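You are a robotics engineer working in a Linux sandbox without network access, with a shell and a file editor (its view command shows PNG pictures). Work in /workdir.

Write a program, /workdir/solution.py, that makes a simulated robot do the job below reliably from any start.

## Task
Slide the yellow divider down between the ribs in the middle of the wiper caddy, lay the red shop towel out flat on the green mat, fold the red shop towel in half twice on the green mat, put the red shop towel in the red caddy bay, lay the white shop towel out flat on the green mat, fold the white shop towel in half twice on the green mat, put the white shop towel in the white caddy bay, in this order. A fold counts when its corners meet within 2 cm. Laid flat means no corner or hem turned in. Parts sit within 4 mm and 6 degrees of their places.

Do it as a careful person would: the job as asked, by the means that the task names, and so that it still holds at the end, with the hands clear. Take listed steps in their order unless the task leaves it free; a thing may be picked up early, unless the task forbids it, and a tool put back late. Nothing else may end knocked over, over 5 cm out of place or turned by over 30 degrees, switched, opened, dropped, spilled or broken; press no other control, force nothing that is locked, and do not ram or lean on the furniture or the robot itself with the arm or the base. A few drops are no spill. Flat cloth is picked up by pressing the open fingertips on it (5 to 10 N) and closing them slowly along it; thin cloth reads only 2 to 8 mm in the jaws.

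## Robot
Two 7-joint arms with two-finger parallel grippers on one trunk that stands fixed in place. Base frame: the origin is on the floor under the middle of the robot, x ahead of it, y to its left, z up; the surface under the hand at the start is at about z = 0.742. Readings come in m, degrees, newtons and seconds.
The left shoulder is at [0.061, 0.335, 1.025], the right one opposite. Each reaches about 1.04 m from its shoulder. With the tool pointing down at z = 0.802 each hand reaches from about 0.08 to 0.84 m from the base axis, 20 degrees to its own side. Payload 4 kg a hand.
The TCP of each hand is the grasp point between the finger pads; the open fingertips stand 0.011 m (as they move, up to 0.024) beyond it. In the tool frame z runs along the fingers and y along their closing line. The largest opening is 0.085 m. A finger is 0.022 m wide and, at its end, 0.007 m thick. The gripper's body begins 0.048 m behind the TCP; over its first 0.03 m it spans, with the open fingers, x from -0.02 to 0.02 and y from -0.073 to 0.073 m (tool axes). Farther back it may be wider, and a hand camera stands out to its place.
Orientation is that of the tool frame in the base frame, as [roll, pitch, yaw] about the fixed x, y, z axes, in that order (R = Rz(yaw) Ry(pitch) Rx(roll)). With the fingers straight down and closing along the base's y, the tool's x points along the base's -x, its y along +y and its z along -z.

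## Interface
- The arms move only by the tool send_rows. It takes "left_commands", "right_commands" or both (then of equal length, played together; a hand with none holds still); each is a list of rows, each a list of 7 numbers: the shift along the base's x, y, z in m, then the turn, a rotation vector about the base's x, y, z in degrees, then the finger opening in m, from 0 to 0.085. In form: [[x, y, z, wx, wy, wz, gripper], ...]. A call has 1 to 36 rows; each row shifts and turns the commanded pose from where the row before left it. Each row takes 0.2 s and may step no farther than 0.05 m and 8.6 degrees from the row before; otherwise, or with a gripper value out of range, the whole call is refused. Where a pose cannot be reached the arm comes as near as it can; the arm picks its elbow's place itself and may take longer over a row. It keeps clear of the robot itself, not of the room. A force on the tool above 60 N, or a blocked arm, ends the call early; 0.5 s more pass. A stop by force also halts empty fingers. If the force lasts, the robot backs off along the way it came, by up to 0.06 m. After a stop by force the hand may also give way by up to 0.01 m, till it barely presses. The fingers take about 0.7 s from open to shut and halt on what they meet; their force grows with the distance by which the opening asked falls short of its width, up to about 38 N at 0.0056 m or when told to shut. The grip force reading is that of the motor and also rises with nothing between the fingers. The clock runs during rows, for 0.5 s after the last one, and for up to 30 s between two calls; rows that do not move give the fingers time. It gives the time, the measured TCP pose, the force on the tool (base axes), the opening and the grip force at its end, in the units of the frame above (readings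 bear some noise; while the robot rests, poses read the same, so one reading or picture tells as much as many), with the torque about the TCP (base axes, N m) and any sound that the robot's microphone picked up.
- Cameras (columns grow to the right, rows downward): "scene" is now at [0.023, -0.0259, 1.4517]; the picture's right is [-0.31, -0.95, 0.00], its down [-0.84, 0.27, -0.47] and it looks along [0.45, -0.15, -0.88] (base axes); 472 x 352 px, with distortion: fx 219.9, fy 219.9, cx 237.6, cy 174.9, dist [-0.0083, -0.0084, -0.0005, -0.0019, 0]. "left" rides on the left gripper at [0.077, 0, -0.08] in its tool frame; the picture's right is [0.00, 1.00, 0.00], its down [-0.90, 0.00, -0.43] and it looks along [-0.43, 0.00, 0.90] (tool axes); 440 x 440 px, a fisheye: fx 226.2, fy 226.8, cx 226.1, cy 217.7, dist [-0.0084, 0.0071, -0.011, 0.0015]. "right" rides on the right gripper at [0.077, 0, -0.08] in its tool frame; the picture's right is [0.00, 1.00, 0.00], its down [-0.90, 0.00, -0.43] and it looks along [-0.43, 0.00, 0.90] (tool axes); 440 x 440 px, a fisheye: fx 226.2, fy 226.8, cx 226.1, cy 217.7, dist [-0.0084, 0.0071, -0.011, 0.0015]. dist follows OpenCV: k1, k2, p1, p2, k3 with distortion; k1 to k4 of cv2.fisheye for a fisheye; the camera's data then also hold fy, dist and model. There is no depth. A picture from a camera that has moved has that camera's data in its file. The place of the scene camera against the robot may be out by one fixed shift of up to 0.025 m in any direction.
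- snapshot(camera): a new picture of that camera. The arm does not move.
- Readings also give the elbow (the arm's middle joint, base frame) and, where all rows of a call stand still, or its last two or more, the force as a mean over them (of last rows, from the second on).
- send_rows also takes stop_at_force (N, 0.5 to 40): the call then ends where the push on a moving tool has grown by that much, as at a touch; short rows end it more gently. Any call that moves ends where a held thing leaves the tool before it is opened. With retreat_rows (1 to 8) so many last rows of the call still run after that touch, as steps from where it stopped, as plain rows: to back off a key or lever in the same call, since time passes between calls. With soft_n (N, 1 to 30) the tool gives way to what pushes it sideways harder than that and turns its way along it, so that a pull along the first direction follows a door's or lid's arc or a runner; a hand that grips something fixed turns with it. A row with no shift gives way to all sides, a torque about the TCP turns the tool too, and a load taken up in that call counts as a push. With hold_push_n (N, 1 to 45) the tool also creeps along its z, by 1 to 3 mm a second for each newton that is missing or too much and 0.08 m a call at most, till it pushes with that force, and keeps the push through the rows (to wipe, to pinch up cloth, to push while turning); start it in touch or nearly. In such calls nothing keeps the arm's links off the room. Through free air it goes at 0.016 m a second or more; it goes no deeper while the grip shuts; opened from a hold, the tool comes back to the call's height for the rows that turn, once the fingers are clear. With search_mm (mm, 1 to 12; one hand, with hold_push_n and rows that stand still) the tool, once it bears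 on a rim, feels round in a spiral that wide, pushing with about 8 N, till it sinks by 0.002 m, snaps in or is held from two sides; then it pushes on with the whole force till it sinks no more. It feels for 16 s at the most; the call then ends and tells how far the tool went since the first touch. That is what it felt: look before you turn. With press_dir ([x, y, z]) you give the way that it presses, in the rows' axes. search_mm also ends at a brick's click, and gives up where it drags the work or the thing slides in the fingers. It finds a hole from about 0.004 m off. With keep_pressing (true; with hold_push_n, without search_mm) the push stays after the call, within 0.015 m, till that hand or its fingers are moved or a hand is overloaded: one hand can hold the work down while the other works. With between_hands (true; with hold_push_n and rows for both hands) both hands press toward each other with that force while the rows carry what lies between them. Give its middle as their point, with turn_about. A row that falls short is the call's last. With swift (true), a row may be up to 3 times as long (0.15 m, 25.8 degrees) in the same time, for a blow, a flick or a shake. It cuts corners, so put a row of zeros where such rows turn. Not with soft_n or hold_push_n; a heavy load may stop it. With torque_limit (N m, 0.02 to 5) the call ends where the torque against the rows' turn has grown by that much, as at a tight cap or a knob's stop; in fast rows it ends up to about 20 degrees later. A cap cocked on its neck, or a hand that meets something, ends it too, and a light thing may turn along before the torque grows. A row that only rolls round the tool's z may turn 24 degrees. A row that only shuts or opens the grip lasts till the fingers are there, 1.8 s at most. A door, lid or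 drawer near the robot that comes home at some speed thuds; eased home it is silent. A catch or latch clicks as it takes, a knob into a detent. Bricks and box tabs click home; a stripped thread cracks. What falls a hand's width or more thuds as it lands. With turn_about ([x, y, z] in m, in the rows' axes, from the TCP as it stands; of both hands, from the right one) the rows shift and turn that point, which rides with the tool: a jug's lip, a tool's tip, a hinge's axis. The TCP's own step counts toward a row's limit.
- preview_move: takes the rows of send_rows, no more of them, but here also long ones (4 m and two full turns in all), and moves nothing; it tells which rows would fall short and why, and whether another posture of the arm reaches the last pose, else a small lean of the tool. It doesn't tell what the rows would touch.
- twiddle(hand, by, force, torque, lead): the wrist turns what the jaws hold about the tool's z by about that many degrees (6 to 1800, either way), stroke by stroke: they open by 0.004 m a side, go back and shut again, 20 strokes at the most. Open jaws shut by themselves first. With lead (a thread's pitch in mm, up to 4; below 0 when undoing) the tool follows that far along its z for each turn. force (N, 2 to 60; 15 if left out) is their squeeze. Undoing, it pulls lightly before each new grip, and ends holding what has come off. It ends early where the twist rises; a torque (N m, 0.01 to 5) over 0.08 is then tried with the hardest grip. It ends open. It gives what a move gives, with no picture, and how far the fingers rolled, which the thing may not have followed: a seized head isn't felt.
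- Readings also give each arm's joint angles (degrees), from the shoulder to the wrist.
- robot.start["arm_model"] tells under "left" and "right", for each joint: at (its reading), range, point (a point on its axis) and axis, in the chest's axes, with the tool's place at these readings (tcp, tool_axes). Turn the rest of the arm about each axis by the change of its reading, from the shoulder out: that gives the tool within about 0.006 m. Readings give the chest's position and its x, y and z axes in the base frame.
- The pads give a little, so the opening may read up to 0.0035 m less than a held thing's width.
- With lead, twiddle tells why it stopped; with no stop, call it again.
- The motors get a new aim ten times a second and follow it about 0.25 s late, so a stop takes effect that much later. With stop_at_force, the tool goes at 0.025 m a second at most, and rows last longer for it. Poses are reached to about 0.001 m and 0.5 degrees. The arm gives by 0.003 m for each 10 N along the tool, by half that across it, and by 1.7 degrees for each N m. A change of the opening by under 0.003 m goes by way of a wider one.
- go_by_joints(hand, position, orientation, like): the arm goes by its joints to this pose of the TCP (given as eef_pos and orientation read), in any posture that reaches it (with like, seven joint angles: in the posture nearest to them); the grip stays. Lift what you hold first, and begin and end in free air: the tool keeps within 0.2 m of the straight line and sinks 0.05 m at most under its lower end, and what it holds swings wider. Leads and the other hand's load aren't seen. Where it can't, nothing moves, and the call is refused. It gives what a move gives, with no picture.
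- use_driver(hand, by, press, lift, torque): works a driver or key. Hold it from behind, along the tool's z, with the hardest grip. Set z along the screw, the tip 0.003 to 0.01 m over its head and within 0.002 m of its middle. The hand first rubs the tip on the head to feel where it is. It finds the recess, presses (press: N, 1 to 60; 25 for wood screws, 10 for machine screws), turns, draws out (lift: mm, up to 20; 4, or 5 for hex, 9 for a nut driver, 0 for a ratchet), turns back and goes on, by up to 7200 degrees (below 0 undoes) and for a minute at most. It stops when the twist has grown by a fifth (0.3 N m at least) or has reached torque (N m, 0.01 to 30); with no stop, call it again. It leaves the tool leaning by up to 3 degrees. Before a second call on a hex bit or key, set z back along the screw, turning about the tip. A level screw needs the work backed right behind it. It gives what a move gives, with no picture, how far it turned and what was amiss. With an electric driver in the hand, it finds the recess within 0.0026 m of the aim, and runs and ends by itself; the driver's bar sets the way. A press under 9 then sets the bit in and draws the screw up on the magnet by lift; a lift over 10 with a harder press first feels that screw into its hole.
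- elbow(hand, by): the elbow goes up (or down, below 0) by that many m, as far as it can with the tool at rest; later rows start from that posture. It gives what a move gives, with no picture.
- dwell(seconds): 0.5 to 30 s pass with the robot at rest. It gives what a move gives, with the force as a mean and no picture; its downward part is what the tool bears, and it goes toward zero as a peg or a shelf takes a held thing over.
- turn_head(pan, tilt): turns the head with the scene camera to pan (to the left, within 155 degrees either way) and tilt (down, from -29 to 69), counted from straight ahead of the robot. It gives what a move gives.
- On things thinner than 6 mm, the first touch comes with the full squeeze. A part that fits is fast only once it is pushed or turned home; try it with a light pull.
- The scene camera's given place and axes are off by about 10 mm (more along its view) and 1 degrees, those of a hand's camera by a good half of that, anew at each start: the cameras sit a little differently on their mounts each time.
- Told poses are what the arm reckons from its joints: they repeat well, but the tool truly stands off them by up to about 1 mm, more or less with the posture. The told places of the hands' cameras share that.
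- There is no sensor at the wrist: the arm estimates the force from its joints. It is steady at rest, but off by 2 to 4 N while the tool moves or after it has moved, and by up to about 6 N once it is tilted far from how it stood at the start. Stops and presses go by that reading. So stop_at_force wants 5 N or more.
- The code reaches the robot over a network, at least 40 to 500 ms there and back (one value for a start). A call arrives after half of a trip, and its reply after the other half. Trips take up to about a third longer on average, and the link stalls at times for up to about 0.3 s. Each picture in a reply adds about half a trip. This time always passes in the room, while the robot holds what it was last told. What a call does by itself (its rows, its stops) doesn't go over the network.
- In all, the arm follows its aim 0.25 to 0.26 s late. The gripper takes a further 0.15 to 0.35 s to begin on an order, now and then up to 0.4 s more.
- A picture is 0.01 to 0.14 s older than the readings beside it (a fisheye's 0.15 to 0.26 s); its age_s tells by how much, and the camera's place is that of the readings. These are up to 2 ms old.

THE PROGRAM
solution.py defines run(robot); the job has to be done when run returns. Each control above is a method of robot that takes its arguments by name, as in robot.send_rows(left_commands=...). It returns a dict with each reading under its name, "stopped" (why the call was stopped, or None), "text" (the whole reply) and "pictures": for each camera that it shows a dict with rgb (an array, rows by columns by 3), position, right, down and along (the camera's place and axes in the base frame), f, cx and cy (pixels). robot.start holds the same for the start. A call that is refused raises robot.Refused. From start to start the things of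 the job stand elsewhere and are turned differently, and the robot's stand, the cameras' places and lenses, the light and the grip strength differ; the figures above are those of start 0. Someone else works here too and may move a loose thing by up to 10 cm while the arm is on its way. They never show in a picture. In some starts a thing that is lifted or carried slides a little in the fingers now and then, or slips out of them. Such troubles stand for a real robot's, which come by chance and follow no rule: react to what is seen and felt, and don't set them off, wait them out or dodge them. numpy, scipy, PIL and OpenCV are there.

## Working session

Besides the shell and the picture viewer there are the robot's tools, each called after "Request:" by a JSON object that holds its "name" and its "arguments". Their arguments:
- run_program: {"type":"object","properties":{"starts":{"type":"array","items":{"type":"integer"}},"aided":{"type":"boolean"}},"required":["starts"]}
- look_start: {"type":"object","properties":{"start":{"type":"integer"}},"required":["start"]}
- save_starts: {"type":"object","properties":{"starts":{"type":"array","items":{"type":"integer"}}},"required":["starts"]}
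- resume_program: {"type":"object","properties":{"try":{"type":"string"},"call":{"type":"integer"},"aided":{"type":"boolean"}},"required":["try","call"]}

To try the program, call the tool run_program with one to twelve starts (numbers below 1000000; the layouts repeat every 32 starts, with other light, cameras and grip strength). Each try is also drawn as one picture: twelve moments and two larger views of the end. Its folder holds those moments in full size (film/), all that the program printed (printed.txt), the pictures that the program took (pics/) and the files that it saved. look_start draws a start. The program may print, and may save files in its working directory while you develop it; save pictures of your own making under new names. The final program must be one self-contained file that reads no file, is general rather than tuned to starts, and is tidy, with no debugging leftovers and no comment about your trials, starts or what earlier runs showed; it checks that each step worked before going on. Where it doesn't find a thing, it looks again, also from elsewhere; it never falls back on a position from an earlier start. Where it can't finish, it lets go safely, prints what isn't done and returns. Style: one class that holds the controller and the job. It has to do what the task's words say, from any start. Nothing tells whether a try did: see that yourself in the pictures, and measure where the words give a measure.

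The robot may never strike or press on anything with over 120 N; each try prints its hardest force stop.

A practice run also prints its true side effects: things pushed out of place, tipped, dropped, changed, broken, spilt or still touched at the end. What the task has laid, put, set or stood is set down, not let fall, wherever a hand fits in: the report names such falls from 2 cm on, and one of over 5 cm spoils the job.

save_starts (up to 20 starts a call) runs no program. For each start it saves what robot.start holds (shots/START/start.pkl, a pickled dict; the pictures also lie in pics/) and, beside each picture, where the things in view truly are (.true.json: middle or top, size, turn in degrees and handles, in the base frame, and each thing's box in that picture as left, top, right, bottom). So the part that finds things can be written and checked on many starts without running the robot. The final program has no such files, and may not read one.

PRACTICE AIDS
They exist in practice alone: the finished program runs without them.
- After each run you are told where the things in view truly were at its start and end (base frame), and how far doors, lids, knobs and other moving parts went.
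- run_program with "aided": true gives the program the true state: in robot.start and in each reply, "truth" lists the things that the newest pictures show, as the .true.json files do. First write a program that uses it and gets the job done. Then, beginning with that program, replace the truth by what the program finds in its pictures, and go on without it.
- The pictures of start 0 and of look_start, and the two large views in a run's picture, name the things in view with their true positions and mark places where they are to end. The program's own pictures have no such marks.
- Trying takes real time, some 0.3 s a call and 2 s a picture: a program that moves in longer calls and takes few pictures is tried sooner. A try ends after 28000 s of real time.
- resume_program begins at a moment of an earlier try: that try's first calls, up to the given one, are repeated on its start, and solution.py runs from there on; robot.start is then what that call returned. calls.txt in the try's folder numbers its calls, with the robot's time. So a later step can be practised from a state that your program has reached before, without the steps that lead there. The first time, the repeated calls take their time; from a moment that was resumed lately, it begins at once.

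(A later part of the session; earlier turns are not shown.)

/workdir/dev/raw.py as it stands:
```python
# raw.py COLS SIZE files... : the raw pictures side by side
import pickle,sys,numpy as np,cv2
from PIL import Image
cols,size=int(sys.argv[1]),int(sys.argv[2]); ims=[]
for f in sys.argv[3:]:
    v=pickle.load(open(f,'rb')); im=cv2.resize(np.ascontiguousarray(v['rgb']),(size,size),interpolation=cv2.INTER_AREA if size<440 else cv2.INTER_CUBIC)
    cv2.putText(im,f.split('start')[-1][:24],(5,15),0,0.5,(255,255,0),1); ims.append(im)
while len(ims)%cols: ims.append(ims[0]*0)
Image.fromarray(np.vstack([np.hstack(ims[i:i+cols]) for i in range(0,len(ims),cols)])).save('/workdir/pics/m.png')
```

```bash
cd /workdir && pick() { r=$1; n=$2; f=$(grep -B1 "PHASE ridge" runs/083_start$r/log.txt | grep shoot | sed -n ${n}p | sed 's/\[\([0-9]*\)\].*/\1/'); g=$(grep -B1 "PHASE pinched" runs/083_start$r/log.txt | grep shoot | sed -n ${n}p | sed 's/\[\([0-9]*\)\].*/\1/'); l=$(ls runs/083_start$r/v*look*.pkl | awk -v f=$f '{n=substr($0,index($0,"/v")+2,4)+0; if (n<f) last=$0} END {print last}'); printf "%s runs/083_start$r/v%04d_right_note.pkl runs/083_start$r/v%04d_right_note.pkl " $l $f $g; }; python3 dev/raw.py 6 330 $(pick 0 1) $(pick 0 2) $(pick 2 1) $(pick 15 2) $(pick 18 1) $(pick 9 2) $(pick 1 2) $(pick 15 1); grep -A22 "DO fold_again" runs/083_start0/log.txt | tail -22 | cut -c1-200
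```

```text
[181] t=439.7 fly<set_on | l20 [0.4921, -0.1269, 0.829] F=[-0.7, -1.8, 1.2] gap=39.9 g=0.1 j7=110 | r20 [0.609, -0.1224, 0.8267] F=[-0.5, 0.9, 2.7] gap=40.3 g=0.0 j7=-25
[182] shoot left still_there
[183] t=441.9 set_on<fold_again | l6 [0.4924, -0.1269, 0.77] F=[1.2, -0.7, 1.6] gap=39.9 g=0.2 j7=107 | r6 [0.6096, -0.1251, 0.7688] F=[1.3, 0.0, 1.0] gap=40.3 g=0.1 j7=-26
[184] t=443.4 fold_again<f | r4 [0.6104, -0.1245, 0.7662] F=[-0.7, -1.6, 8.9] gap=40.9 g=1.3 j7=-26
[185] t=452.6 squeeze<fold_again | l11 [0.4942, -0.1277, 0.7697] F=[-1.2, 0.7, 11.3] gap=5.6 g=6.6 j7=107
[186] t=454.2 let_go<take_hold | l2 [0.4942, -0.1254, 0.772] F=[2.8, 0.5, -0.2] gap=1.8 g=38.1 j7=107
[187] t=456.0 carry<carry | l6 [0.5017, -0.1254, 0.811] F=[4.0, 0.2, -4.0] gap=1.8 g=38.0 j7=110
[188] shoot right note
   PHASE ridge max 291 x [  3   1  -3  -2] y [-146 -142 142 146] z [  1   4   3   1] at [595 -124] top 0.795 0.45 gap 1.8 40.3
[189] t=464.7 squeeze<fold_again | r12 [0.6107, -0.1234, 0.768] F=[-0.7, 1.1, 12.5] gap=3.2 g=6.7 j7=-26
[190] t=466.2 let_go<take_hold | r2 [0.6092, -0.1253, 0.7707] F=[0.1, 0.2, 0.7] gap=2.1 g=37.3 j7=-26
[191] shoot right note
   PHASE pinched max 280 x [ -0   6   2  -6] y [-140 -131 130 140] z [  1   4   2   1] at [600 -125] top 0.797 0.44 gap 1.8 2.1
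[192] t=472.1 carry<carry | l24 [0.4719, 0.1274, 0.9303] F=[3.5, -3.2, 0.4] gap=1.8 g=38.1 j7=131 | r24 [0.5903, 0.1278, 0.9291] F=[-4.7, -0.4, -1.3] gap=2.1 g=37.9 j7=-41
[193] shoot right note
   PHASE hanging max 145 x [-66  66  60 -62] y [-40  -0  22  18] z [ -1  43  35  -1] at [528 106] top 0.918 0.15 gap 1.8 2.1
[194] t=477.6 carry<carry | l23 [0.474, -0.1224, 0.7765] F=[4.4, 0.8, 1.8] gap=1.8 g=37.6 j7=111 | r23 [0.5936, -0.1209, 0.7745] F=[-5.3, 0.9, -0.6] gap=2.1 g=38.0 j7=-4
[195] shoot right note
   PHASE laid max 190 x [-68  84  80 -95] y [ 23 -35 -17  30] z [  1   1   1  -1] at [510  37] top 0.773 0.33 gap 1.8 2.1
[196] t=479.5 let_go<halve | l3 [0.4705, -0.1234, 0.7771] F=[0.1, -1.7, 1.6] gap=20.6 g=0.0 j7=111 | r3 [0.597, -0.1222, 0.778] F=[-1.6, 0.7, -0.2] gap=20.6 g=0.1 j7=-4
[197] t=481.2 let_go<halve | l5 [0.4723, -0.1495, 0.8099] F=[0.6, 0.0, 1.3] gap=20.6 g=0.1 j7=115 | r5 [0.5974, -0.1496, 0.8087] F=[-1.6, 1.2, -2.0] gap=20.6 g=0.0 j7=-3
[198] t=482.9 halve<fold_again | l2 [0.4724, -0.149, 0.8804] F=[0.9, -1.5, 1.1] gap=20.6 g=0.1 j7=119 | r2 [0.5968, -0.1502, 0.8782] F=[-0.4, 1.2, -1.9] gap=20.6 g=0.0 j7=-6
```

View /workdir/pics/m.png

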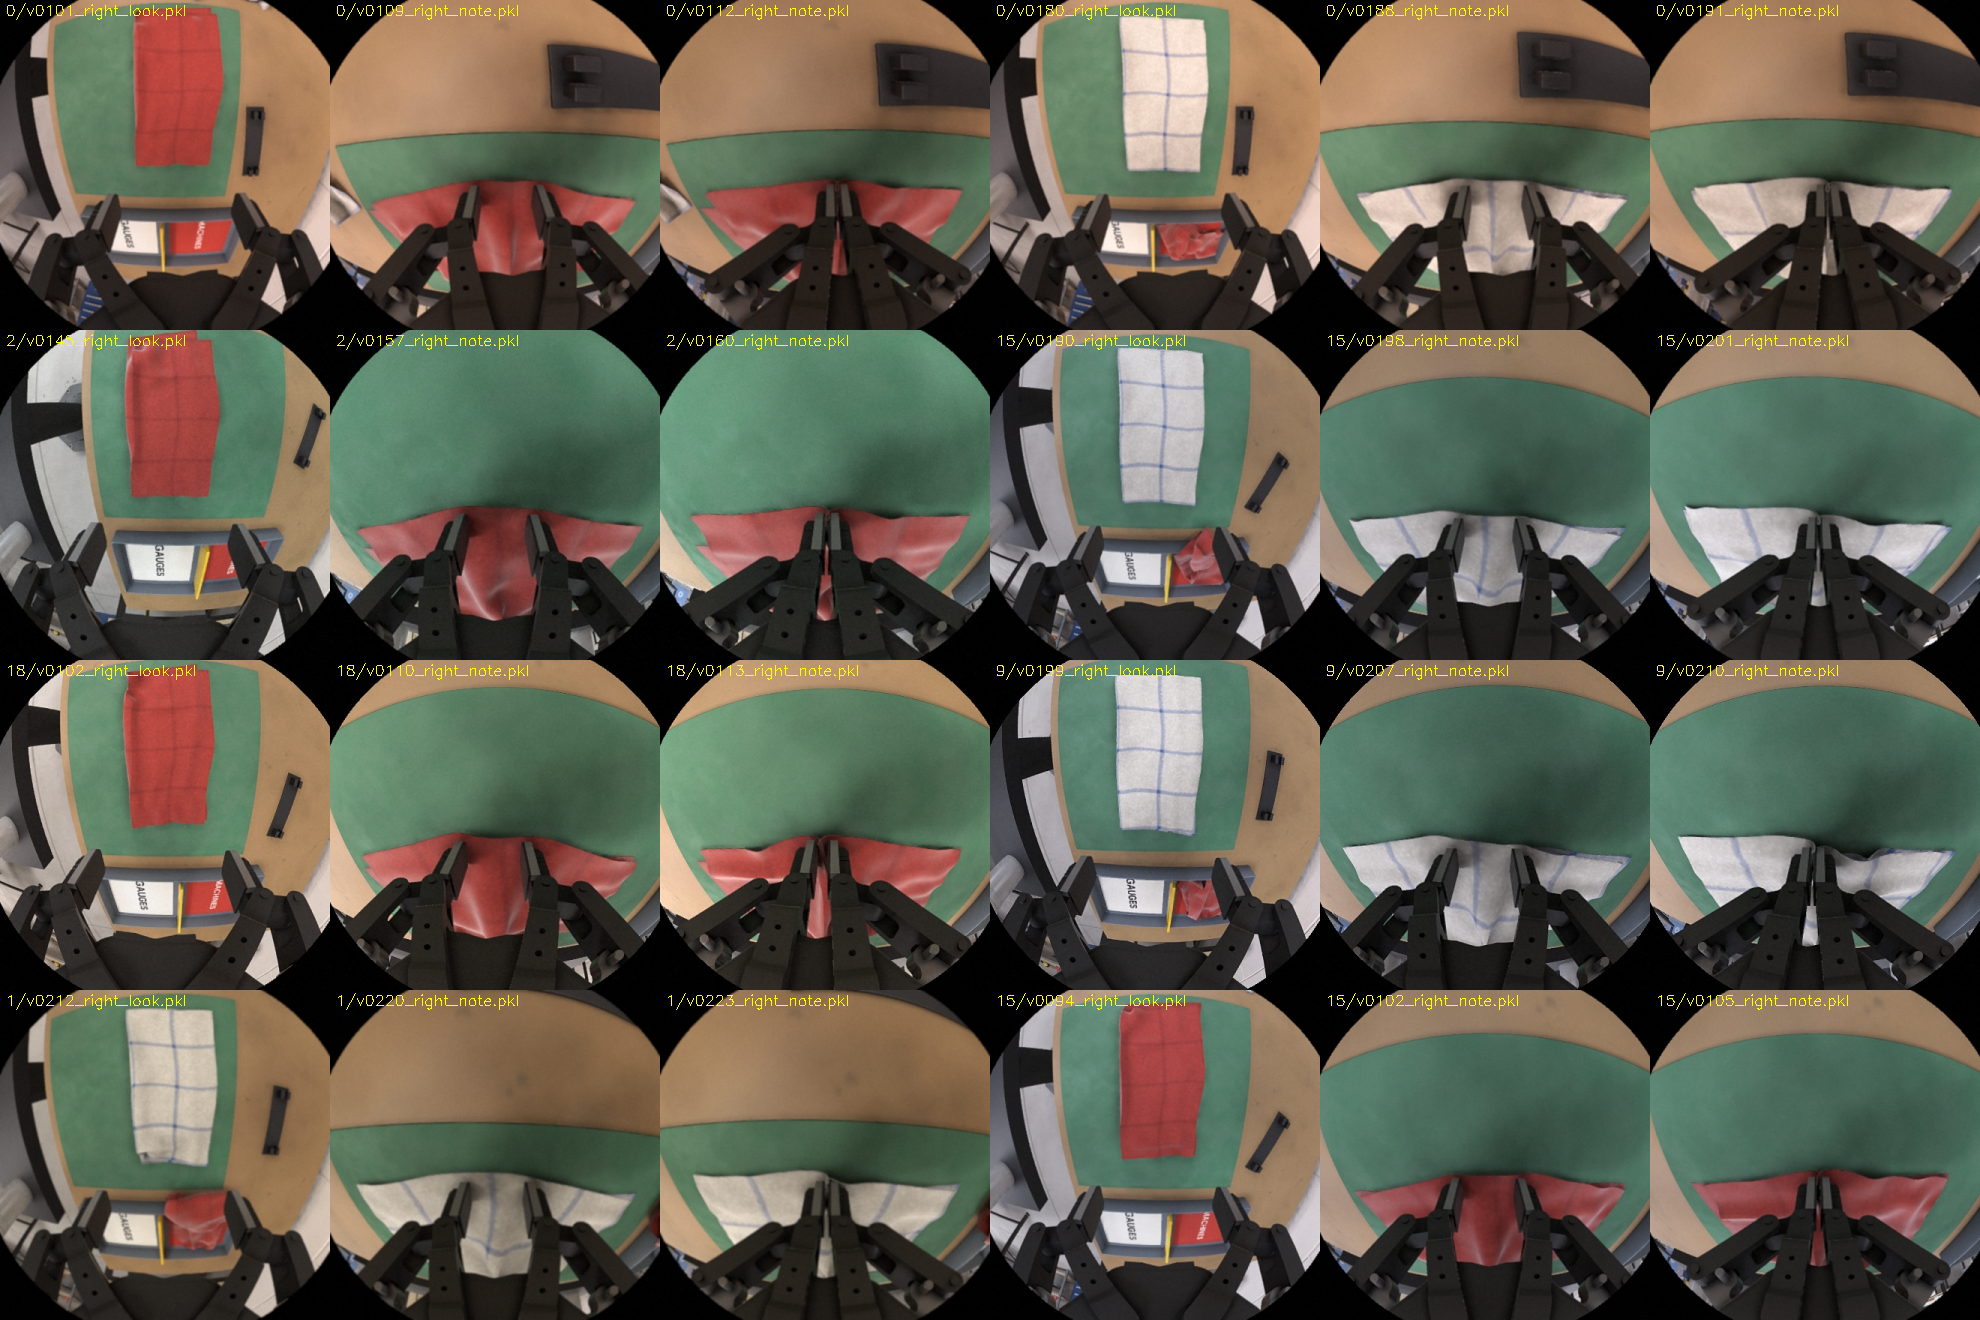

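```bash
cd /workdir && grep -n "def fold_again" -A32 src_v10/70_fold.py; grep -n "RIDGE\|CREASE\|HEM_\|F2_" src_v10/00_head.py; grep "PHASE" runs/080_start1/log.txt | cut -c1-130; python3 dev/raw.py 4 440 $(ls runs/080_start1/v*.pkl | tail -8)
```

```text
65:    def fold_again(self, colour, outline):
66-        """Halves the strip into a square whose new crease faces the caddy. A pinch leaves a flat
67-        lower layer behind, so the left hand first lifts the fold, which rucks both layers up."""
68-        far_left, near_left, near_right, far_right = self.corners_of(outline)
69-        crease = self.on_mat(np.clip(0.537 - self.mat[0], -0.08, 0.08), np.clip(-0.11 - self.mat[1], -0.13, 0.045))
70-        lying = self.nearest_turn(self.bearing(far_left + near_left - far_right - near_right) + 90, 180.0)
71-        inward = self.unit(lying)
72-        fold = (near_left + near_right) / 2 + F2_OFFSET[0] * self.unit(lying - 90)
73-        hem = (far_left + far_right) / 2 + F2_OFFSET[1] * self.unit(lying - 90)
74-        fold += (self.depth_in(outline, fold) - CREASE_INSET) * inward
75-
76-        def at_hem(height=0.0):
77-            grasp = self.touching("right", hem + HEM_INSET * inward, [lying - 360], F2_GAP)
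78-            return {"right": self.altered(grasp, by=[0.0, 0.0, height])}
79-
80-        self.set_on(colour, outline, {"left": self.touching("left", fold, [lying - 180], F2_GAP, -F2_LEANS[0])}, at_hem(0.06))
81-        self.squeeze(["left"], 8.0)
82-        self.carry({"left": self.altered(self.aim["left"], by=[*(RIDGE[1] * inward), RIDGE[0]]), "step": 0.012}, {"rows": 1})
83-        hem = self.hem_seen(colour, hem, inward)
84-        self.move({**at_hem(0.012), "step": 0.02}, {**at_hem(), "step": 0.006})
85-        self.squeeze(["right"], F2_PUSH)
86-        place = self.halve(lying, crease, self.mat[2] + 180, -270.0, F2_LEANS, (TOWEL_SIDE - F2_GAP) / 2)
87-        return self.locate_towel(colour, place, 0.22)
88-
89-    # ------------------------------------------------------------------ stowing
90-
91-    def bay(self, colour):
92-        return self.caddy[:2] + BAY_OFFSET * (1 if colour == "red" else -1) * self.unit(self.caddy[2])
93-
94-    def stow(self, colour, outline):
95-        """Lifts the folded towel by its last crease and trails it over the rim into its bay."""
96-        middle, size, way = self.box_of(outline, self.mat[2] - 90)
97-        out = self.unit(way)
40:F2_OFFSET = (0.0, 0.0)
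41:F2_LEANS = (27.0, 6.0)
42:CREASE_INSET = 0.01
43:HEM_INSET = 0.012
44:RIDGE = (0.045, 0.0)
45:F2_PUSH = 14.0
46:F2_GAP = 0.04
   PHASE flat red t 0 sides [302. 294. 292. 300.] diag [426. 414.] z [1. 1. 1. 4.] top 0.75 open 0.99
   PHASE F1 max 12 x [  3  -1  -3   0] y [-148 -151 144 155] z [  1   1   5   1] at [616 -69] top 0.757 0.51 gap 85.1 85.1
   PHASE peeled max 300 x [  2  -4  -0   3] y [-146 -148 142 152] z [  1   2   5   1] at [609 -70] top 0.755 0.5 gap 39.9 39.9
   PHASE peeled max 283 x [  5  -6  -7   7] y [-141 -130 128 142] z [  1   3   4   1] at [579 -67] top 0.815 0.4 gap 1.7 39.9
   PHASE pinched max 263 x [ -6 -13   3  15] y [-132 -116 118 130] z [  1   2   5   1] at [590 -76] top 0.815 0.38 gap 1.7 2.0
   PHASE hanging max 84 x [-24 -20  12  32] y [-18 -30  29  20] z [ 14  46  73  55] at [600 124] top 0.929 0.12 gap 1.7 2.0
   PHASE laid max 60 x [-25 -16  12  30] y [ 24 -12 -14   2] z [  2   1   4   1] at [604   2] top 0.777 0.26 gap 1.7 2.0
   PHASE F2 max 60 x [-26 -17  12  30] y [ 23 -13 -12   1] z [  2   1   4   1] at [605   5] top 0.78 0.27 gap 85.1 85.1
```

View /workdir/pics/m.png

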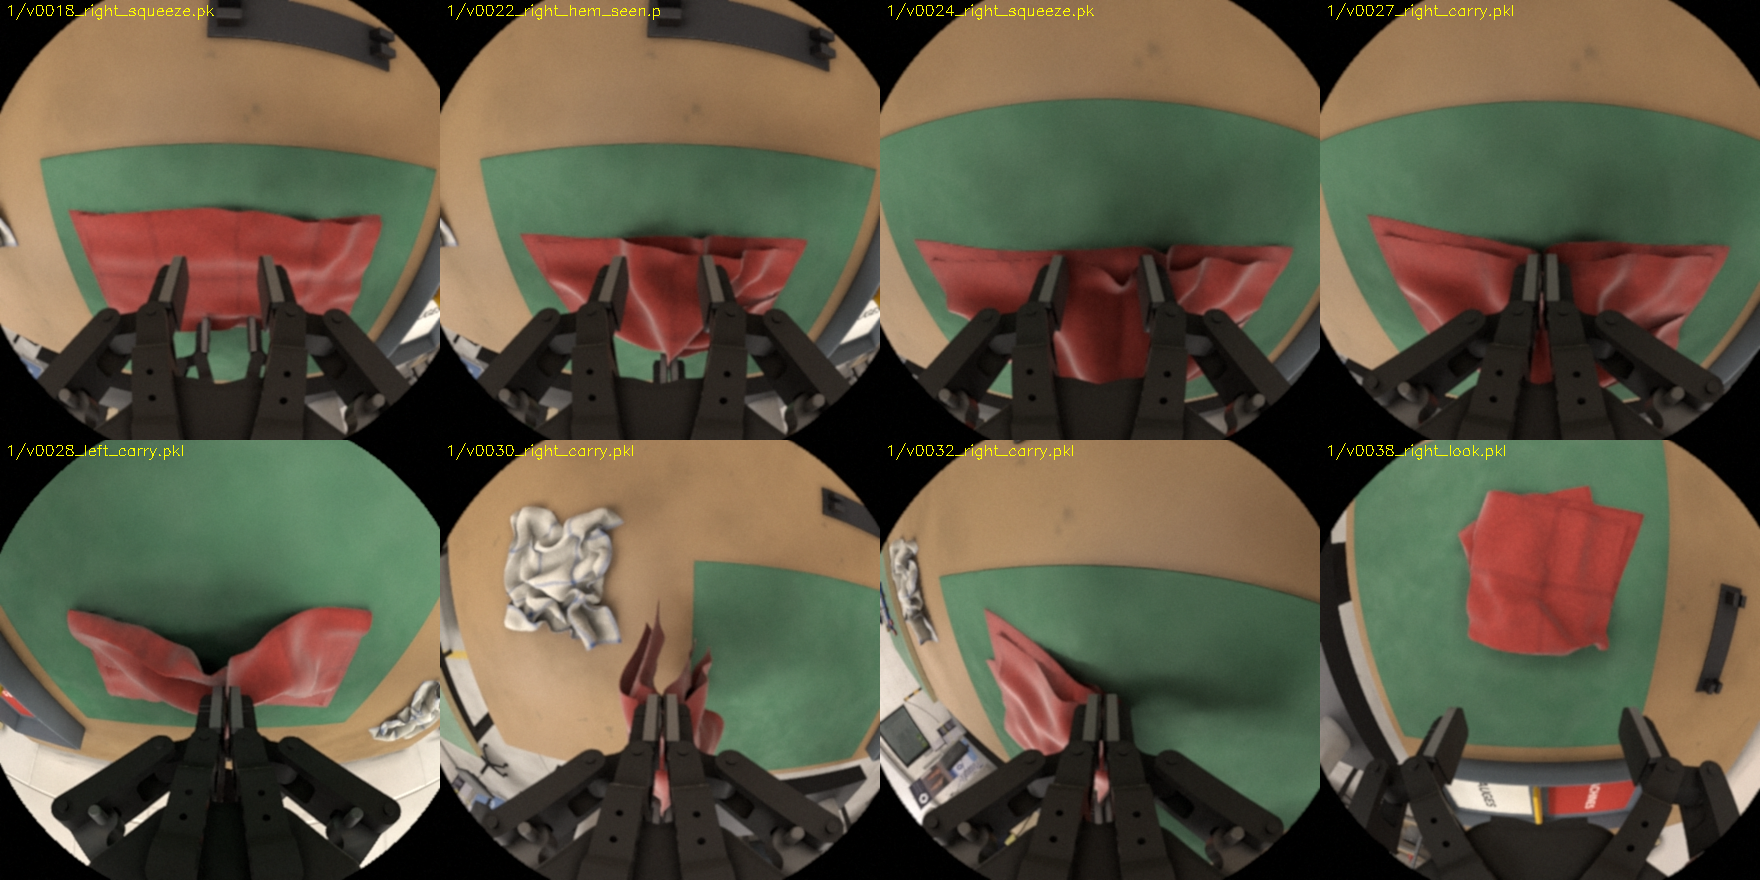

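```bash
cd /workdir && for d in $(ls -d runs/* | cut -c6-8 | sort -u); do n=$(ls -d runs/${d}_* | wc -l); if [ $n -gt 3 ]; then echo -n "$d:$n:$(cat runs/${d}_*/log.txt | grep -c 'PHASE F2') "; fi; done; echo; for r in runs/072_*; do echo "== $r"; grep -h "PHASE F1\|PHASE pinched\|PHASE F2\|TROUBLE in fold\|drawn\|VAR\|PHASE gath" $r/log.txt | cut -c4-110; done
```

```text
009:6:0 010:6:0 011:8:0 012:6:0 013:6:0 014:6:0 015:8:0 017:10:0 023:12:0 025:12:0 047:12:17 070:12:13 072:12:11 083:12:12 
== runs/072_start0
VAR {'BARE_HEM': 0.0}
PHASE F1 max 7 x [ 3. -1. -2.  1.] y [-147. -150.  146.  151.] z [1. 1. 5. 1.] at [ 616. -113.] top 0.757 o
VAR {'SECOND_FOLD': {'push': 20.0, 'inset': 0.008, 'flip': 180.0, 'leans': (21.0, 15.0), 'layered': True}}
9] shoot right drawn_in
>> drawn_in(right, red, [[ 0.6163  0.0341] [ 0.6166 -0.2588]], [-1.     -0.0013]) = (0.0170, 0.0130)
0] shoot left drawn_in
>> drawn_in(left, red, [[ 0.4711  0.0311] [ 0.4691 -0.2654]], [1.     0.0013]) = (0.0200, 0.0390)
PHASE pinched max 269 x [ 2.  6. -8. -1.] y [-133. -133.  129.  136.] z [1. 1. 5. 1.] at [ 610. -113.] top 
PHASE F2 max 29 x [-13.   7.   0.   6.] y [-11.  -5.   5.  11.] z [3. 1. 3. 1.] at [596.  14.] top 0.77 ope
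VAR {'STOW_ASIDE': 0.012}
VAR stroke 0.02
== runs/072_start1
VAR {'BARE_HEM': 0.005}
PHASE F1 max 21 x [ 10.   7.   0. -18.] y [-146. -154.  145.  154.] z [1. 2. 6. 1.] at [611. -56.] top 0.76
VAR {'SECOND_FOLD': {'push': 20.0, 'inset': 0.008, 'flip': 180.0, 'leans': (21.0, 15.0), 'layered': True}}
6] shoot right drawn_in
>> drawn_in(right, red, [[ 0.6111  0.0854] [ 0.6175 -0.2076]], [-0.9998 -0.0217]) = (0.0210, 0.0110)
7] shoot left drawn_in
>> drawn_in(left, red, [[ 0.4742  0.0763] [ 0.4713 -0.2203]], [0.9998 0.0217]) = (0.0140, 0.0010)
3] shoot left drawn_in
>> drawn_in(left, red, [[ 0.4742  0.0763] [ 0.4713 -0.2203]], [0.9998 0.0217]) = (0.0150, 0.0300)
PHASE pinched max 291 x [  2.  14.   8. -24.] y [-140. -138.  128.  150.] z [1. 1. 5. 1.] at [588. -58.] to
PHASE F2 max 142 x [-53.  65.  51. -62.] y [-22. -20.  -2.  44.] z [3. 1. 4. 7.] at [543.  23.] top 0.77 op
== runs/072_start14
VAR {'BARE_HEM': 0.0}
PHASE F1 max 18 x [-9.  9.  5. -4.] y [-151. -147.  149.  150.] z [1. 1. 5. 1.] at [601.  -7.] top 0.757 op
VAR {'SECOND_FOLD': {'push': 12.0, 'inset': 0.008, 'flip': 180.0, 'leans': (21.0, 15.0), 'layered': True}}
1] shoot right drawn_in
>> drawn_in(right, red, [[ 0.6064  0.1397] [ 0.6091 -0.1516]], [-1.     -0.0093]) = (0.0240, 0.0200)
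2] shoot left drawn_in
>> drawn_in(left, red, [[ 0.4678  0.1308] [ 0.4576 -0.1639]], [1.     0.0093]) = (0.0090, -0.0030)
8] shoot left drawn_in
>> drawn_in(left, red, [[ 0.4678  0.1308] [ 0.4576 -0.1639]], [1.     0.0093]) = (0.0150, 0.0370)
PHASE pinched max 291 x [-19.  11.  14.  -5.] y [-146. -130.  130.  146.] z [1. 1. 5. 1.] at [589.  -6.] to
PHASE F2 max 100 x [-47.  42.  40. -35.] y [  6. -32.  -7.  32.] z [1. 1. 4. 1.] at [564.  31.] top 0.78 op
== runs/072_start15
VAR {'BARE_HEM': 0.0}
PHASE F1 max 12 x [ 3.  0. -2. -2.] y [-146. -152.  143.  155.] z [1. 1. 3. 1.] at [ 615. -116.] top 0.757 
VAR {'SECOND_FOLD': {'push': 20.0, 'inset': 0.008, 'flip': 180.0, 'leans': (21.0, 15.0), 'layered': True}}
5] shoot right drawn_in
>> drawn_in(right, red, [[ 0.6111  0.036 ] [ 0.6169 -0.2613]], [-0.9998 -0.0193]) = (0.0240, 0.0180)
6] shoot left drawn_in
>> drawn_in(left, red, [[ 0.4671  0.026 ] [ 0.4704 -0.2701]], [0.9998 0.0193]) = (0.0260, 0.0080)
PHASE pinched max 286 x [-16.   5.   4.   8.] y [-143. -125.  127.  142.] z [1. 1. 4. 1.] at [ 607. -122.] 
PHASE F2 max 110 x [-37.  36.  51. -49.] y [ 23. -21. -24.  22.] z [1. 7. 9. 2.] at [552.  34.] top 0.78 op
== runs/072_start18
VAR {'BARE_HEM': 0.005}
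PHASE F1 max 12 x [ 5. -4. -1. -1.] y [-146. -152.  144.  155.] z [1. 3. 5. 1.] at [ 613. -163.] top 0.758 
VAR {'SECOND_FOLD': {'push': 20.0, 'inset': 0.008, 'flip': 180.0, 'leans': (21.0, 15.0), 'layered': True}}
7] shoot right drawn_in
>> drawn_in(right, red, [[ 0.6095 -0.0105] [ 0.6179 -0.3058]], [-0.9996 -0.0284]) = (0.0170, 0.0390)
8] shoot left drawn_in
>> drawn_in(left, red, [[ 0.4715 -0.0347] [ 0.4691 -0.3168]], [0.9996 0.0284]) = (0.0100, 0.0230)
PHASE pinched max 291 x [-6. -8.  9.  4.] y [-141. -136.  126.  150.] z [1. 3. 5. 1.] at [ 598. -168.] top 
TROUBLE in fold_again the cloth could not be carried there
== runs/072_start2
VAR {'BARE_HEM': 0.0}
PHASE F1 max 11 x [ 3. -2. -1. -1.] y [-148. -149.  143.  154.] z [1. 6. 2. 1.] at [615. -31.] top 0.757 op
VAR {'SECOND_FOLD': {'push': 12.0, 'inset': 0.008, 'flip': 180.0, 'leans': (21.0, 15.0), 'layered': True}}
7] shoot right drawn_in
>> drawn_in(right, red, [[ 0.6129  0.1176] [ 0.6164 -0.1797]], [-0.9999 -0.0116]) = (0.0190, 0.0130)
8] shoot left drawn_in
>> drawn_in(left, red, [[ 0.471   0.1134] [ 0.4709 -0.1842]], [0.9999 0.0116]) = (0.0290, -0.0010)
PHASE pinched max 281 x [-4.  6. -3.  0.] y [-140. -126.  126.  140.] z [1. 5. 2. 1.] at [609. -32.] top 0.
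PHASE F2 max 150 x [-88.  62.  41. -16.] y [-12. -24.  -4.  38.] z [1. 1. 2. 2.] at [543.  24.] top 0.775 o
== runs/072_start21
VAR {'BARE_HEM': 0.005}
PHASE F1 max 22 x [ 6.  4. -8. -2.] y [-146. -146.  139.  153.] z [ 1.  2. 17.  1.] at [613. -63.] top 0.75
VAR {'SECOND_FOLD': {'push': 12.0, 'inset': 0.008, 'flip': 180.0, 'leans': (21.0, 15.0), 'layered': True}}
TROUBLE in fold_again a pinch on the red towel caught nothing
VAR {'SECOND_FOLD': {'push': 20.0, 'inset': 0.008, 'flip': 180.0, 'leans': (21.0, 15.0), 'layered': True}}
7] shoot right drawn_in
>> drawn_in(right, red, [[ 0.6019  0.0785] [ 0.6023 -0.1947]], [-1.     -0.0015]) = (0.0220, 0.0210)
8] shoot left drawn_in
>> drawn_in(left, red, [[ 0.4705  0.0595] [ 0.451  -0.1946]], [1.     0.0015]) = (0.0070, -0.0040)
4] shoot left drawn_in
>> drawn_in(left, red, [[ 0.4705  0.0595] [ 0.451  -0.1946]], [1.     0.0015]) = (0.0210, -0.0000)
PHASE pinched max 279 x [-24.  32. -11.   2.] y [-145. -104.  115.  133.] z [ 1.  1. 18.  1.] at [585. -67.
PHASE F2 max 100 x [-18.  57. -15. -25.] y [ 30. -36. -10.  14.] z [ 1.  3. 20.  3.] at [560.  24.] top 0.7
== runs/072_start23
VAR {'BARE_HEM': 0.0}
PHASE F1 max 12 x [ 5. -3. -3.  2.] y [-147. -147.  142.  153.] z [1. 7. 4. 1.] at [ 612. -165.] top 0.758 
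VAR {'SECOND_FOLD': {'push': 12.0, 'inset': 0.008, 'flip': 180.0, 'leans': (21.0, 15.0), 'layered': True}}
2] shoot right drawn_in
>> drawn_in(right, red, [[ 0.613  -0.016 ] [ 0.616  -0.3091]], [-0.9999 -0.0102]) = (0.0140, 0.0330)
3] shoot left drawn_in
>> drawn_in(left, red, [[ 0.4682 -0.0246] [ 0.4677 -0.3221]], [0.9999 0.0102]) = (0.0280, 0.0350)
PHASE pinched max 294 x [-2. -0.  0.  2.] y [-147. -127.  128.  147.] z [1. 6. 4. 1.] at [ 594. -166.] top 
TROUBLE in fold_again the cloth could not be carried there
== runs/072_start3
VAR {'BARE_HEM': 0.005}
PHASE F1 max 12 x [ 3.  2. -5.  1.] y [-150. -149.  148.  152.] z [ 1.  4. 10.  1.] at [616. -32.] top 0.75
VAR {'SECOND_FOLD': {'push': 20.0, 'inset': 0.008, 'flip': 180.0, 'leans': (21.0, 15.0), 'layered': True}}
3] shoot right drawn_in
>> drawn_in(right, red, [[ 0.6154  0.1132] [ 0.6194 -0.1796]], [-0.9999 -0.0138]) = (0.0070, 0.0120)
4] shoot left drawn_in
>> drawn_in(left, red, [[ 0.4686  0.1095] [ 0.4714 -0.1863]], [0.9999 0.0138]) = (0.0260, 0.0390)
PHASE pinched max 290 x [-2.  6. -3. -1.] y [-142. -134.  129.  148.] z [ 1.  3. 10.  1.] at [604. -31.] to
PHASE F2 max 103 x [-66.  24.  36.   6.] y [-13.  -7.  -6.  26.] z [1. 1. 3. 1.] at [556.  28.] top 0.775 o
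== runs/072_start6
VAR {'BARE_HEM': 0.005}
PHASE F1 max 10 x [ 3. -1. -3.  1.] y [-150. -148.  149.  150.] z [ 1. 10.  3.  1.] at [616.  -2.] top 0.75
VAR {'SECOND_FOLD': {'push': 20.0, 'inset': 0.008, 'flip': 180.0, 'leans': (21.0, 15.0), 'layered': True}}
1] shoot right drawn_in
>> drawn_in(right, red, [[ 0.616   0.1445] [ 0.6177 -0.1505]], [-1.     -0.0057]) = (0.0270, 0.0170)
2] shoot left drawn_in
>> drawn_in(left, red, [[ 0.4694  0.1392] [ 0.4716 -0.1557]], [1.     0.0057]) = (0.0360, 0.0390)
PHASE pinched max 285 x [-2.  4. -0. -2.] y [-142. -128.  128.  142.] z [ 1. 13.  3.  1.] at [598.  -2.] to
PHASE F2 max 45 x [-15.   5.  17.  -7.] y [ 12. -24.  -6.  18.] z [ 1. 10. 12.  1.] at [568.  30.] top 0.76
VAR {'STOW_ASIDE': 0.012}
VAR stroke 0.0
== runs/072_start8
VAR {'BARE_HEM': 0.0}
PHASE F1 max 6 x [-8. -5.  7.  5.] y [-148. -152.  148.  153.] z [1. 1. 3. 1.] at [ 610. -169.] top 0.757 o
VAR {'SECOND_FOLD': {'push': 20.0, 'inset': 0.008, 'flip': 180.0, 'leans': (21.0, 15.0), 'layered': True}}
1] shoot right drawn_in
>> drawn_in(right, red, [[ 0.6162 -0.0233] [ 0.6042 -0.3178]], [-0.9992  0.0407]) = (0.0050, 0.0180)
2] shoot left drawn_in
>> drawn_in(left, red, [[ 0.4706 -0.0206] [ 0.4687 -0.3045]], [ 0.9992 -0.0407]) = (0.0360, -0.0040)
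PHASE pinched max 286 x [ 5. -2.  2. -4.] y [-137. -138.  127.  148.] z [1. 1. 3. 1.] at [ 603. -165.] top 
PHASE F2 max 148 x [-13.  57.  36. -79.] y [ 26. -34. -16.  24.] z [-1.  1.  2.  2.] at [551.   4.] top 0.7
VAR {'BARE_HEM': 0.005}
PHASE F1 max 24 x [  5.   8.   5. -19.] y [-146. -152.  148.  152.] z [1. 7. 1. 1.] at [ 608. -154.] top 0.
VAR {'SECOND_FOLD': {'push': 12.0, 'inset': 0.008, 'flip': 180.0, 'leans': (21.0, 15.0), 'layered': True}}
5] shoot right drawn_in
>> drawn_in(right, red, [[ 0.6107 -0.0105] [ 0.617  -0.3054]], [-0.9998 -0.0212]) = (0.0170, 0.0350)
6] shoot left drawn_in
>> drawn_in(left, red, [[ 0.4669 -0.0135] [ 0.4682 -0.3164]], [0.9998 0.0212]) = (0.0020, 0.0220)
PHASE pinched max 277 x [  5.   5.   8. -17.] y [-130. -138.  128.  138.] z [1. 7. 1. 1.] at [ 606. -154.] 
PHASE F2 max 96 x [-26.  36.  36. -46.] y [ 14. -25. -16.  26.] z [1. 1. 1. 1.] at [578.   4.] top 0.774 op
== runs/072_start9
VAR {'BARE_HEM': 0.0}
PHASE F1 max 8 x [ 3. -0. -2. -0.] y [-150. -146.  145.  152.] z [1. 5. 4. 1.] at [616. -36.] top 0.757 ope
VAR {'SECOND_FOLD': {'push': 12.0, 'inset': 0.008, 'flip': 180.0, 'leans': (21.0, 15.0), 'layered': True}}
8] shoot right drawn_in
>> drawn_in(right, red, [[ 0.6125  0.1118] [ 0.617  -0.1835]], [-0.9999 -0.0152]) = (0.0170, 0.0040)
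9] shoot left drawn_in
>> drawn_in(left, red, [[ 0.4675  0.1054] [ 0.4698 -0.1936]], [0.9999 0.0152]) = (0.0310, 0.0390)
PHASE pinched max 297 x [-0. 10. -4. -6.] y [-147. -133.  130.  150.] z [1. 4. 3. 1.] at [602. -36.] top 0.
PHASE F2 max 86 x [-35.  42.  23. -31.] y [ -8. -13. -11.  33.] z [1. 1. 3. 1.] at [564.  32.] top 0.765 opcat: 'runs/009_*/log.txt': No such file or directory
```

```bash
cd /workdir && grep -A24 "DO stow" runs/083_start15/log.txt | head -26 | cut -c1-190; ls runs/083_start15 | sed -n 20,60p | tr '\n' ' '; python3 dev/raw.py 5 380 $(ls runs/083_start15/v01{0[5-9],1[0-9],2[0-9],3[0-5]}*.pkl 2>/dev/null | head -15)
```

```text
   DO stow t 271.6
[118] t=275.6 fly<set_on | l15 [0.4499, 0.5502, 1.0112] F=[0.6, -0.2, 0.0] gap=85.3 g=0.1 j7=124 | r15 [0.542, -0.1182, 0.8264] F=[0.1, 1.3, 0.4] gap=40.5 g=0.1 j7=-17
[119] shoot right still_there
[120] t=277.5 set_on<pinch | r6 [0.5422, -0.1187, 0.7667] F=[-0.1, 0.8, 0.9] gap=40.5 g=0.1 j7=-16
[121] t=280.6 squeeze<pinch | r12 [0.5443, -0.1009, 0.7684] F=[0.5, -2.8, 10.1] gap=6.9 g=11.9 j7=-18
[122] t=282.1 let_go<take_hold | r2 [0.5423, -0.0999, 0.7707] F=[0.7, 1.5, -0.4] gap=1.5 g=39.7 j7=-18
[123] shoot right note
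   PHASE taken max 22 x [  0  -1   0   0] y [  4  -1 -12  10] z [  1   1   5   2] at [591  38] top 0.762 0.26 gap 85.3 1.5
[124] t=285.0 carry<carry | r11 [0.5414, -0.0384, 0.9311] F=[1.0, -0.2, -0.8] gap=1.5 g=40.1 j7=-27
[125] shoot right note
   PHASE lifted max 83 x [ -5   2   9  -5] y [ 14 -51   8  29] z [  1  22  45   1] at [595 -28] top 0.918 0.12 gap 85.3 1.5
[126] t=289.6 carry<carry | r19 [0.6827, -0.3308, 0.9291] F=[0.5, 0.9, -0.2] gap=1.5 g=39.9 j7=3
[127] shoot right note
   PHASE hung max 177 x [-56  52  68 -64] y [ 53 -68 -48  64] z [  1  13  43   1] at [680 -274] top 0.916 0.16 gap 85.3 1.5
[128] t=295.8 carry<carry | r27 [0.684, -0.5343, 0.7754] F=[0.2, -0.1, 0.1] gap=1.5 g=39.8 j7=21
[129] shoot right note
   PHASE in max 167 x [-59  51  62 -54] y [ 28 -29 -59  59] z [ -1   3   6  25] at [703 -375] top 0.8 0.33 gap 85.3 1.5
[130] t=298.0 let_go<stow | r5 [0.6837, -0.5366, 0.7753] F=[0.2, 1.1, -0.8] gap=22.0 g=0.2 j7=21
[131] t=299.8 let_go<stow | r6 [0.6833, -0.5366, 0.8298] F=[0.4, 0.5, -0.4] gap=22.0 g=0.0 j7=21
[132] t=303.4 fly<look | l15 [0.4498, 0.5504, 1.0112] F=[1.0, -0.3, -0.2] gap=85.3 g=0.1 j7=124 | r15 [0.6716, -0.5429, 0.8823] F=[0.6, 0.6, -0.5] gap=85.3 g=0.1 j7=103
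[133] shoot right look_stowed
   PHASE stowed max 168 x [-59  51  63 -55] y [ 29 -30 -59  59] z [ -1   3   5  25] at [703 -375] top 0.8 0.34 gap 85.3 85.3
[134] t=307.2 fly<look | l11 [0.7253, 0.302, 1.04] F=[0.7, 0.0, 0.2] gap=85.3 g=0.1 j7=90 | r11 [0.4502, -0.5485, 1.0121] F=[0.3, 1.0, -0.3] gap=85.3 g=0.0 j7=114
[135] shoot left look
   TRUTH seen white [[0.714, 0.101, 0.742], [0.855, 0.154, 0.741], [0.826, 0.315, 0.741], [0.701, 0.283, 0.76]] open 0.34 top 0.773
--
v0028_right_come_over.pkl v0034_right_seat_divider.pkl v0037_right_line_up.pkl v0043_right_look.pkl v0045_left_look.pkl v0047_left_still_there.pkl v0055_right_look.pkl v0057_left_still_there.pkl v0068_right_look.pkl v0070_left_still_there.pkl v0081_right_look.pkl v0083_left_still_there.pkl v0094_right_look.pkl v0096_left_still_there.pkl v0102_right_note.pkl v0105_right_note.pkl v0107_right_note.pkl v0109_right_note.pkl v0115_right_look.pkl v0117_right_look.pkl v0119_right_still_there.pkl v0123_right_note.pkl v0125_right_note.pkl v0127_right_note.pkl v0129_right_note.pkl v0133_right_look_stowed.pkl v0135_left_look.pkl v0137_left_still_there.pkl v0145_right_look.pkl v0147_left_still_there.pkl v0158_right_look.pkl v0160_left_still_there.pkl v0171_right_look.pkl v0177_right_look.pkl v0179_left_still_there.pkl v0190_right_look.pkl v0192_left_still_there.pkl v0198_right_note.pkl v0201_right_note.pkl v0206_right_look.pkl v0208_left_still_there.pkl 
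```

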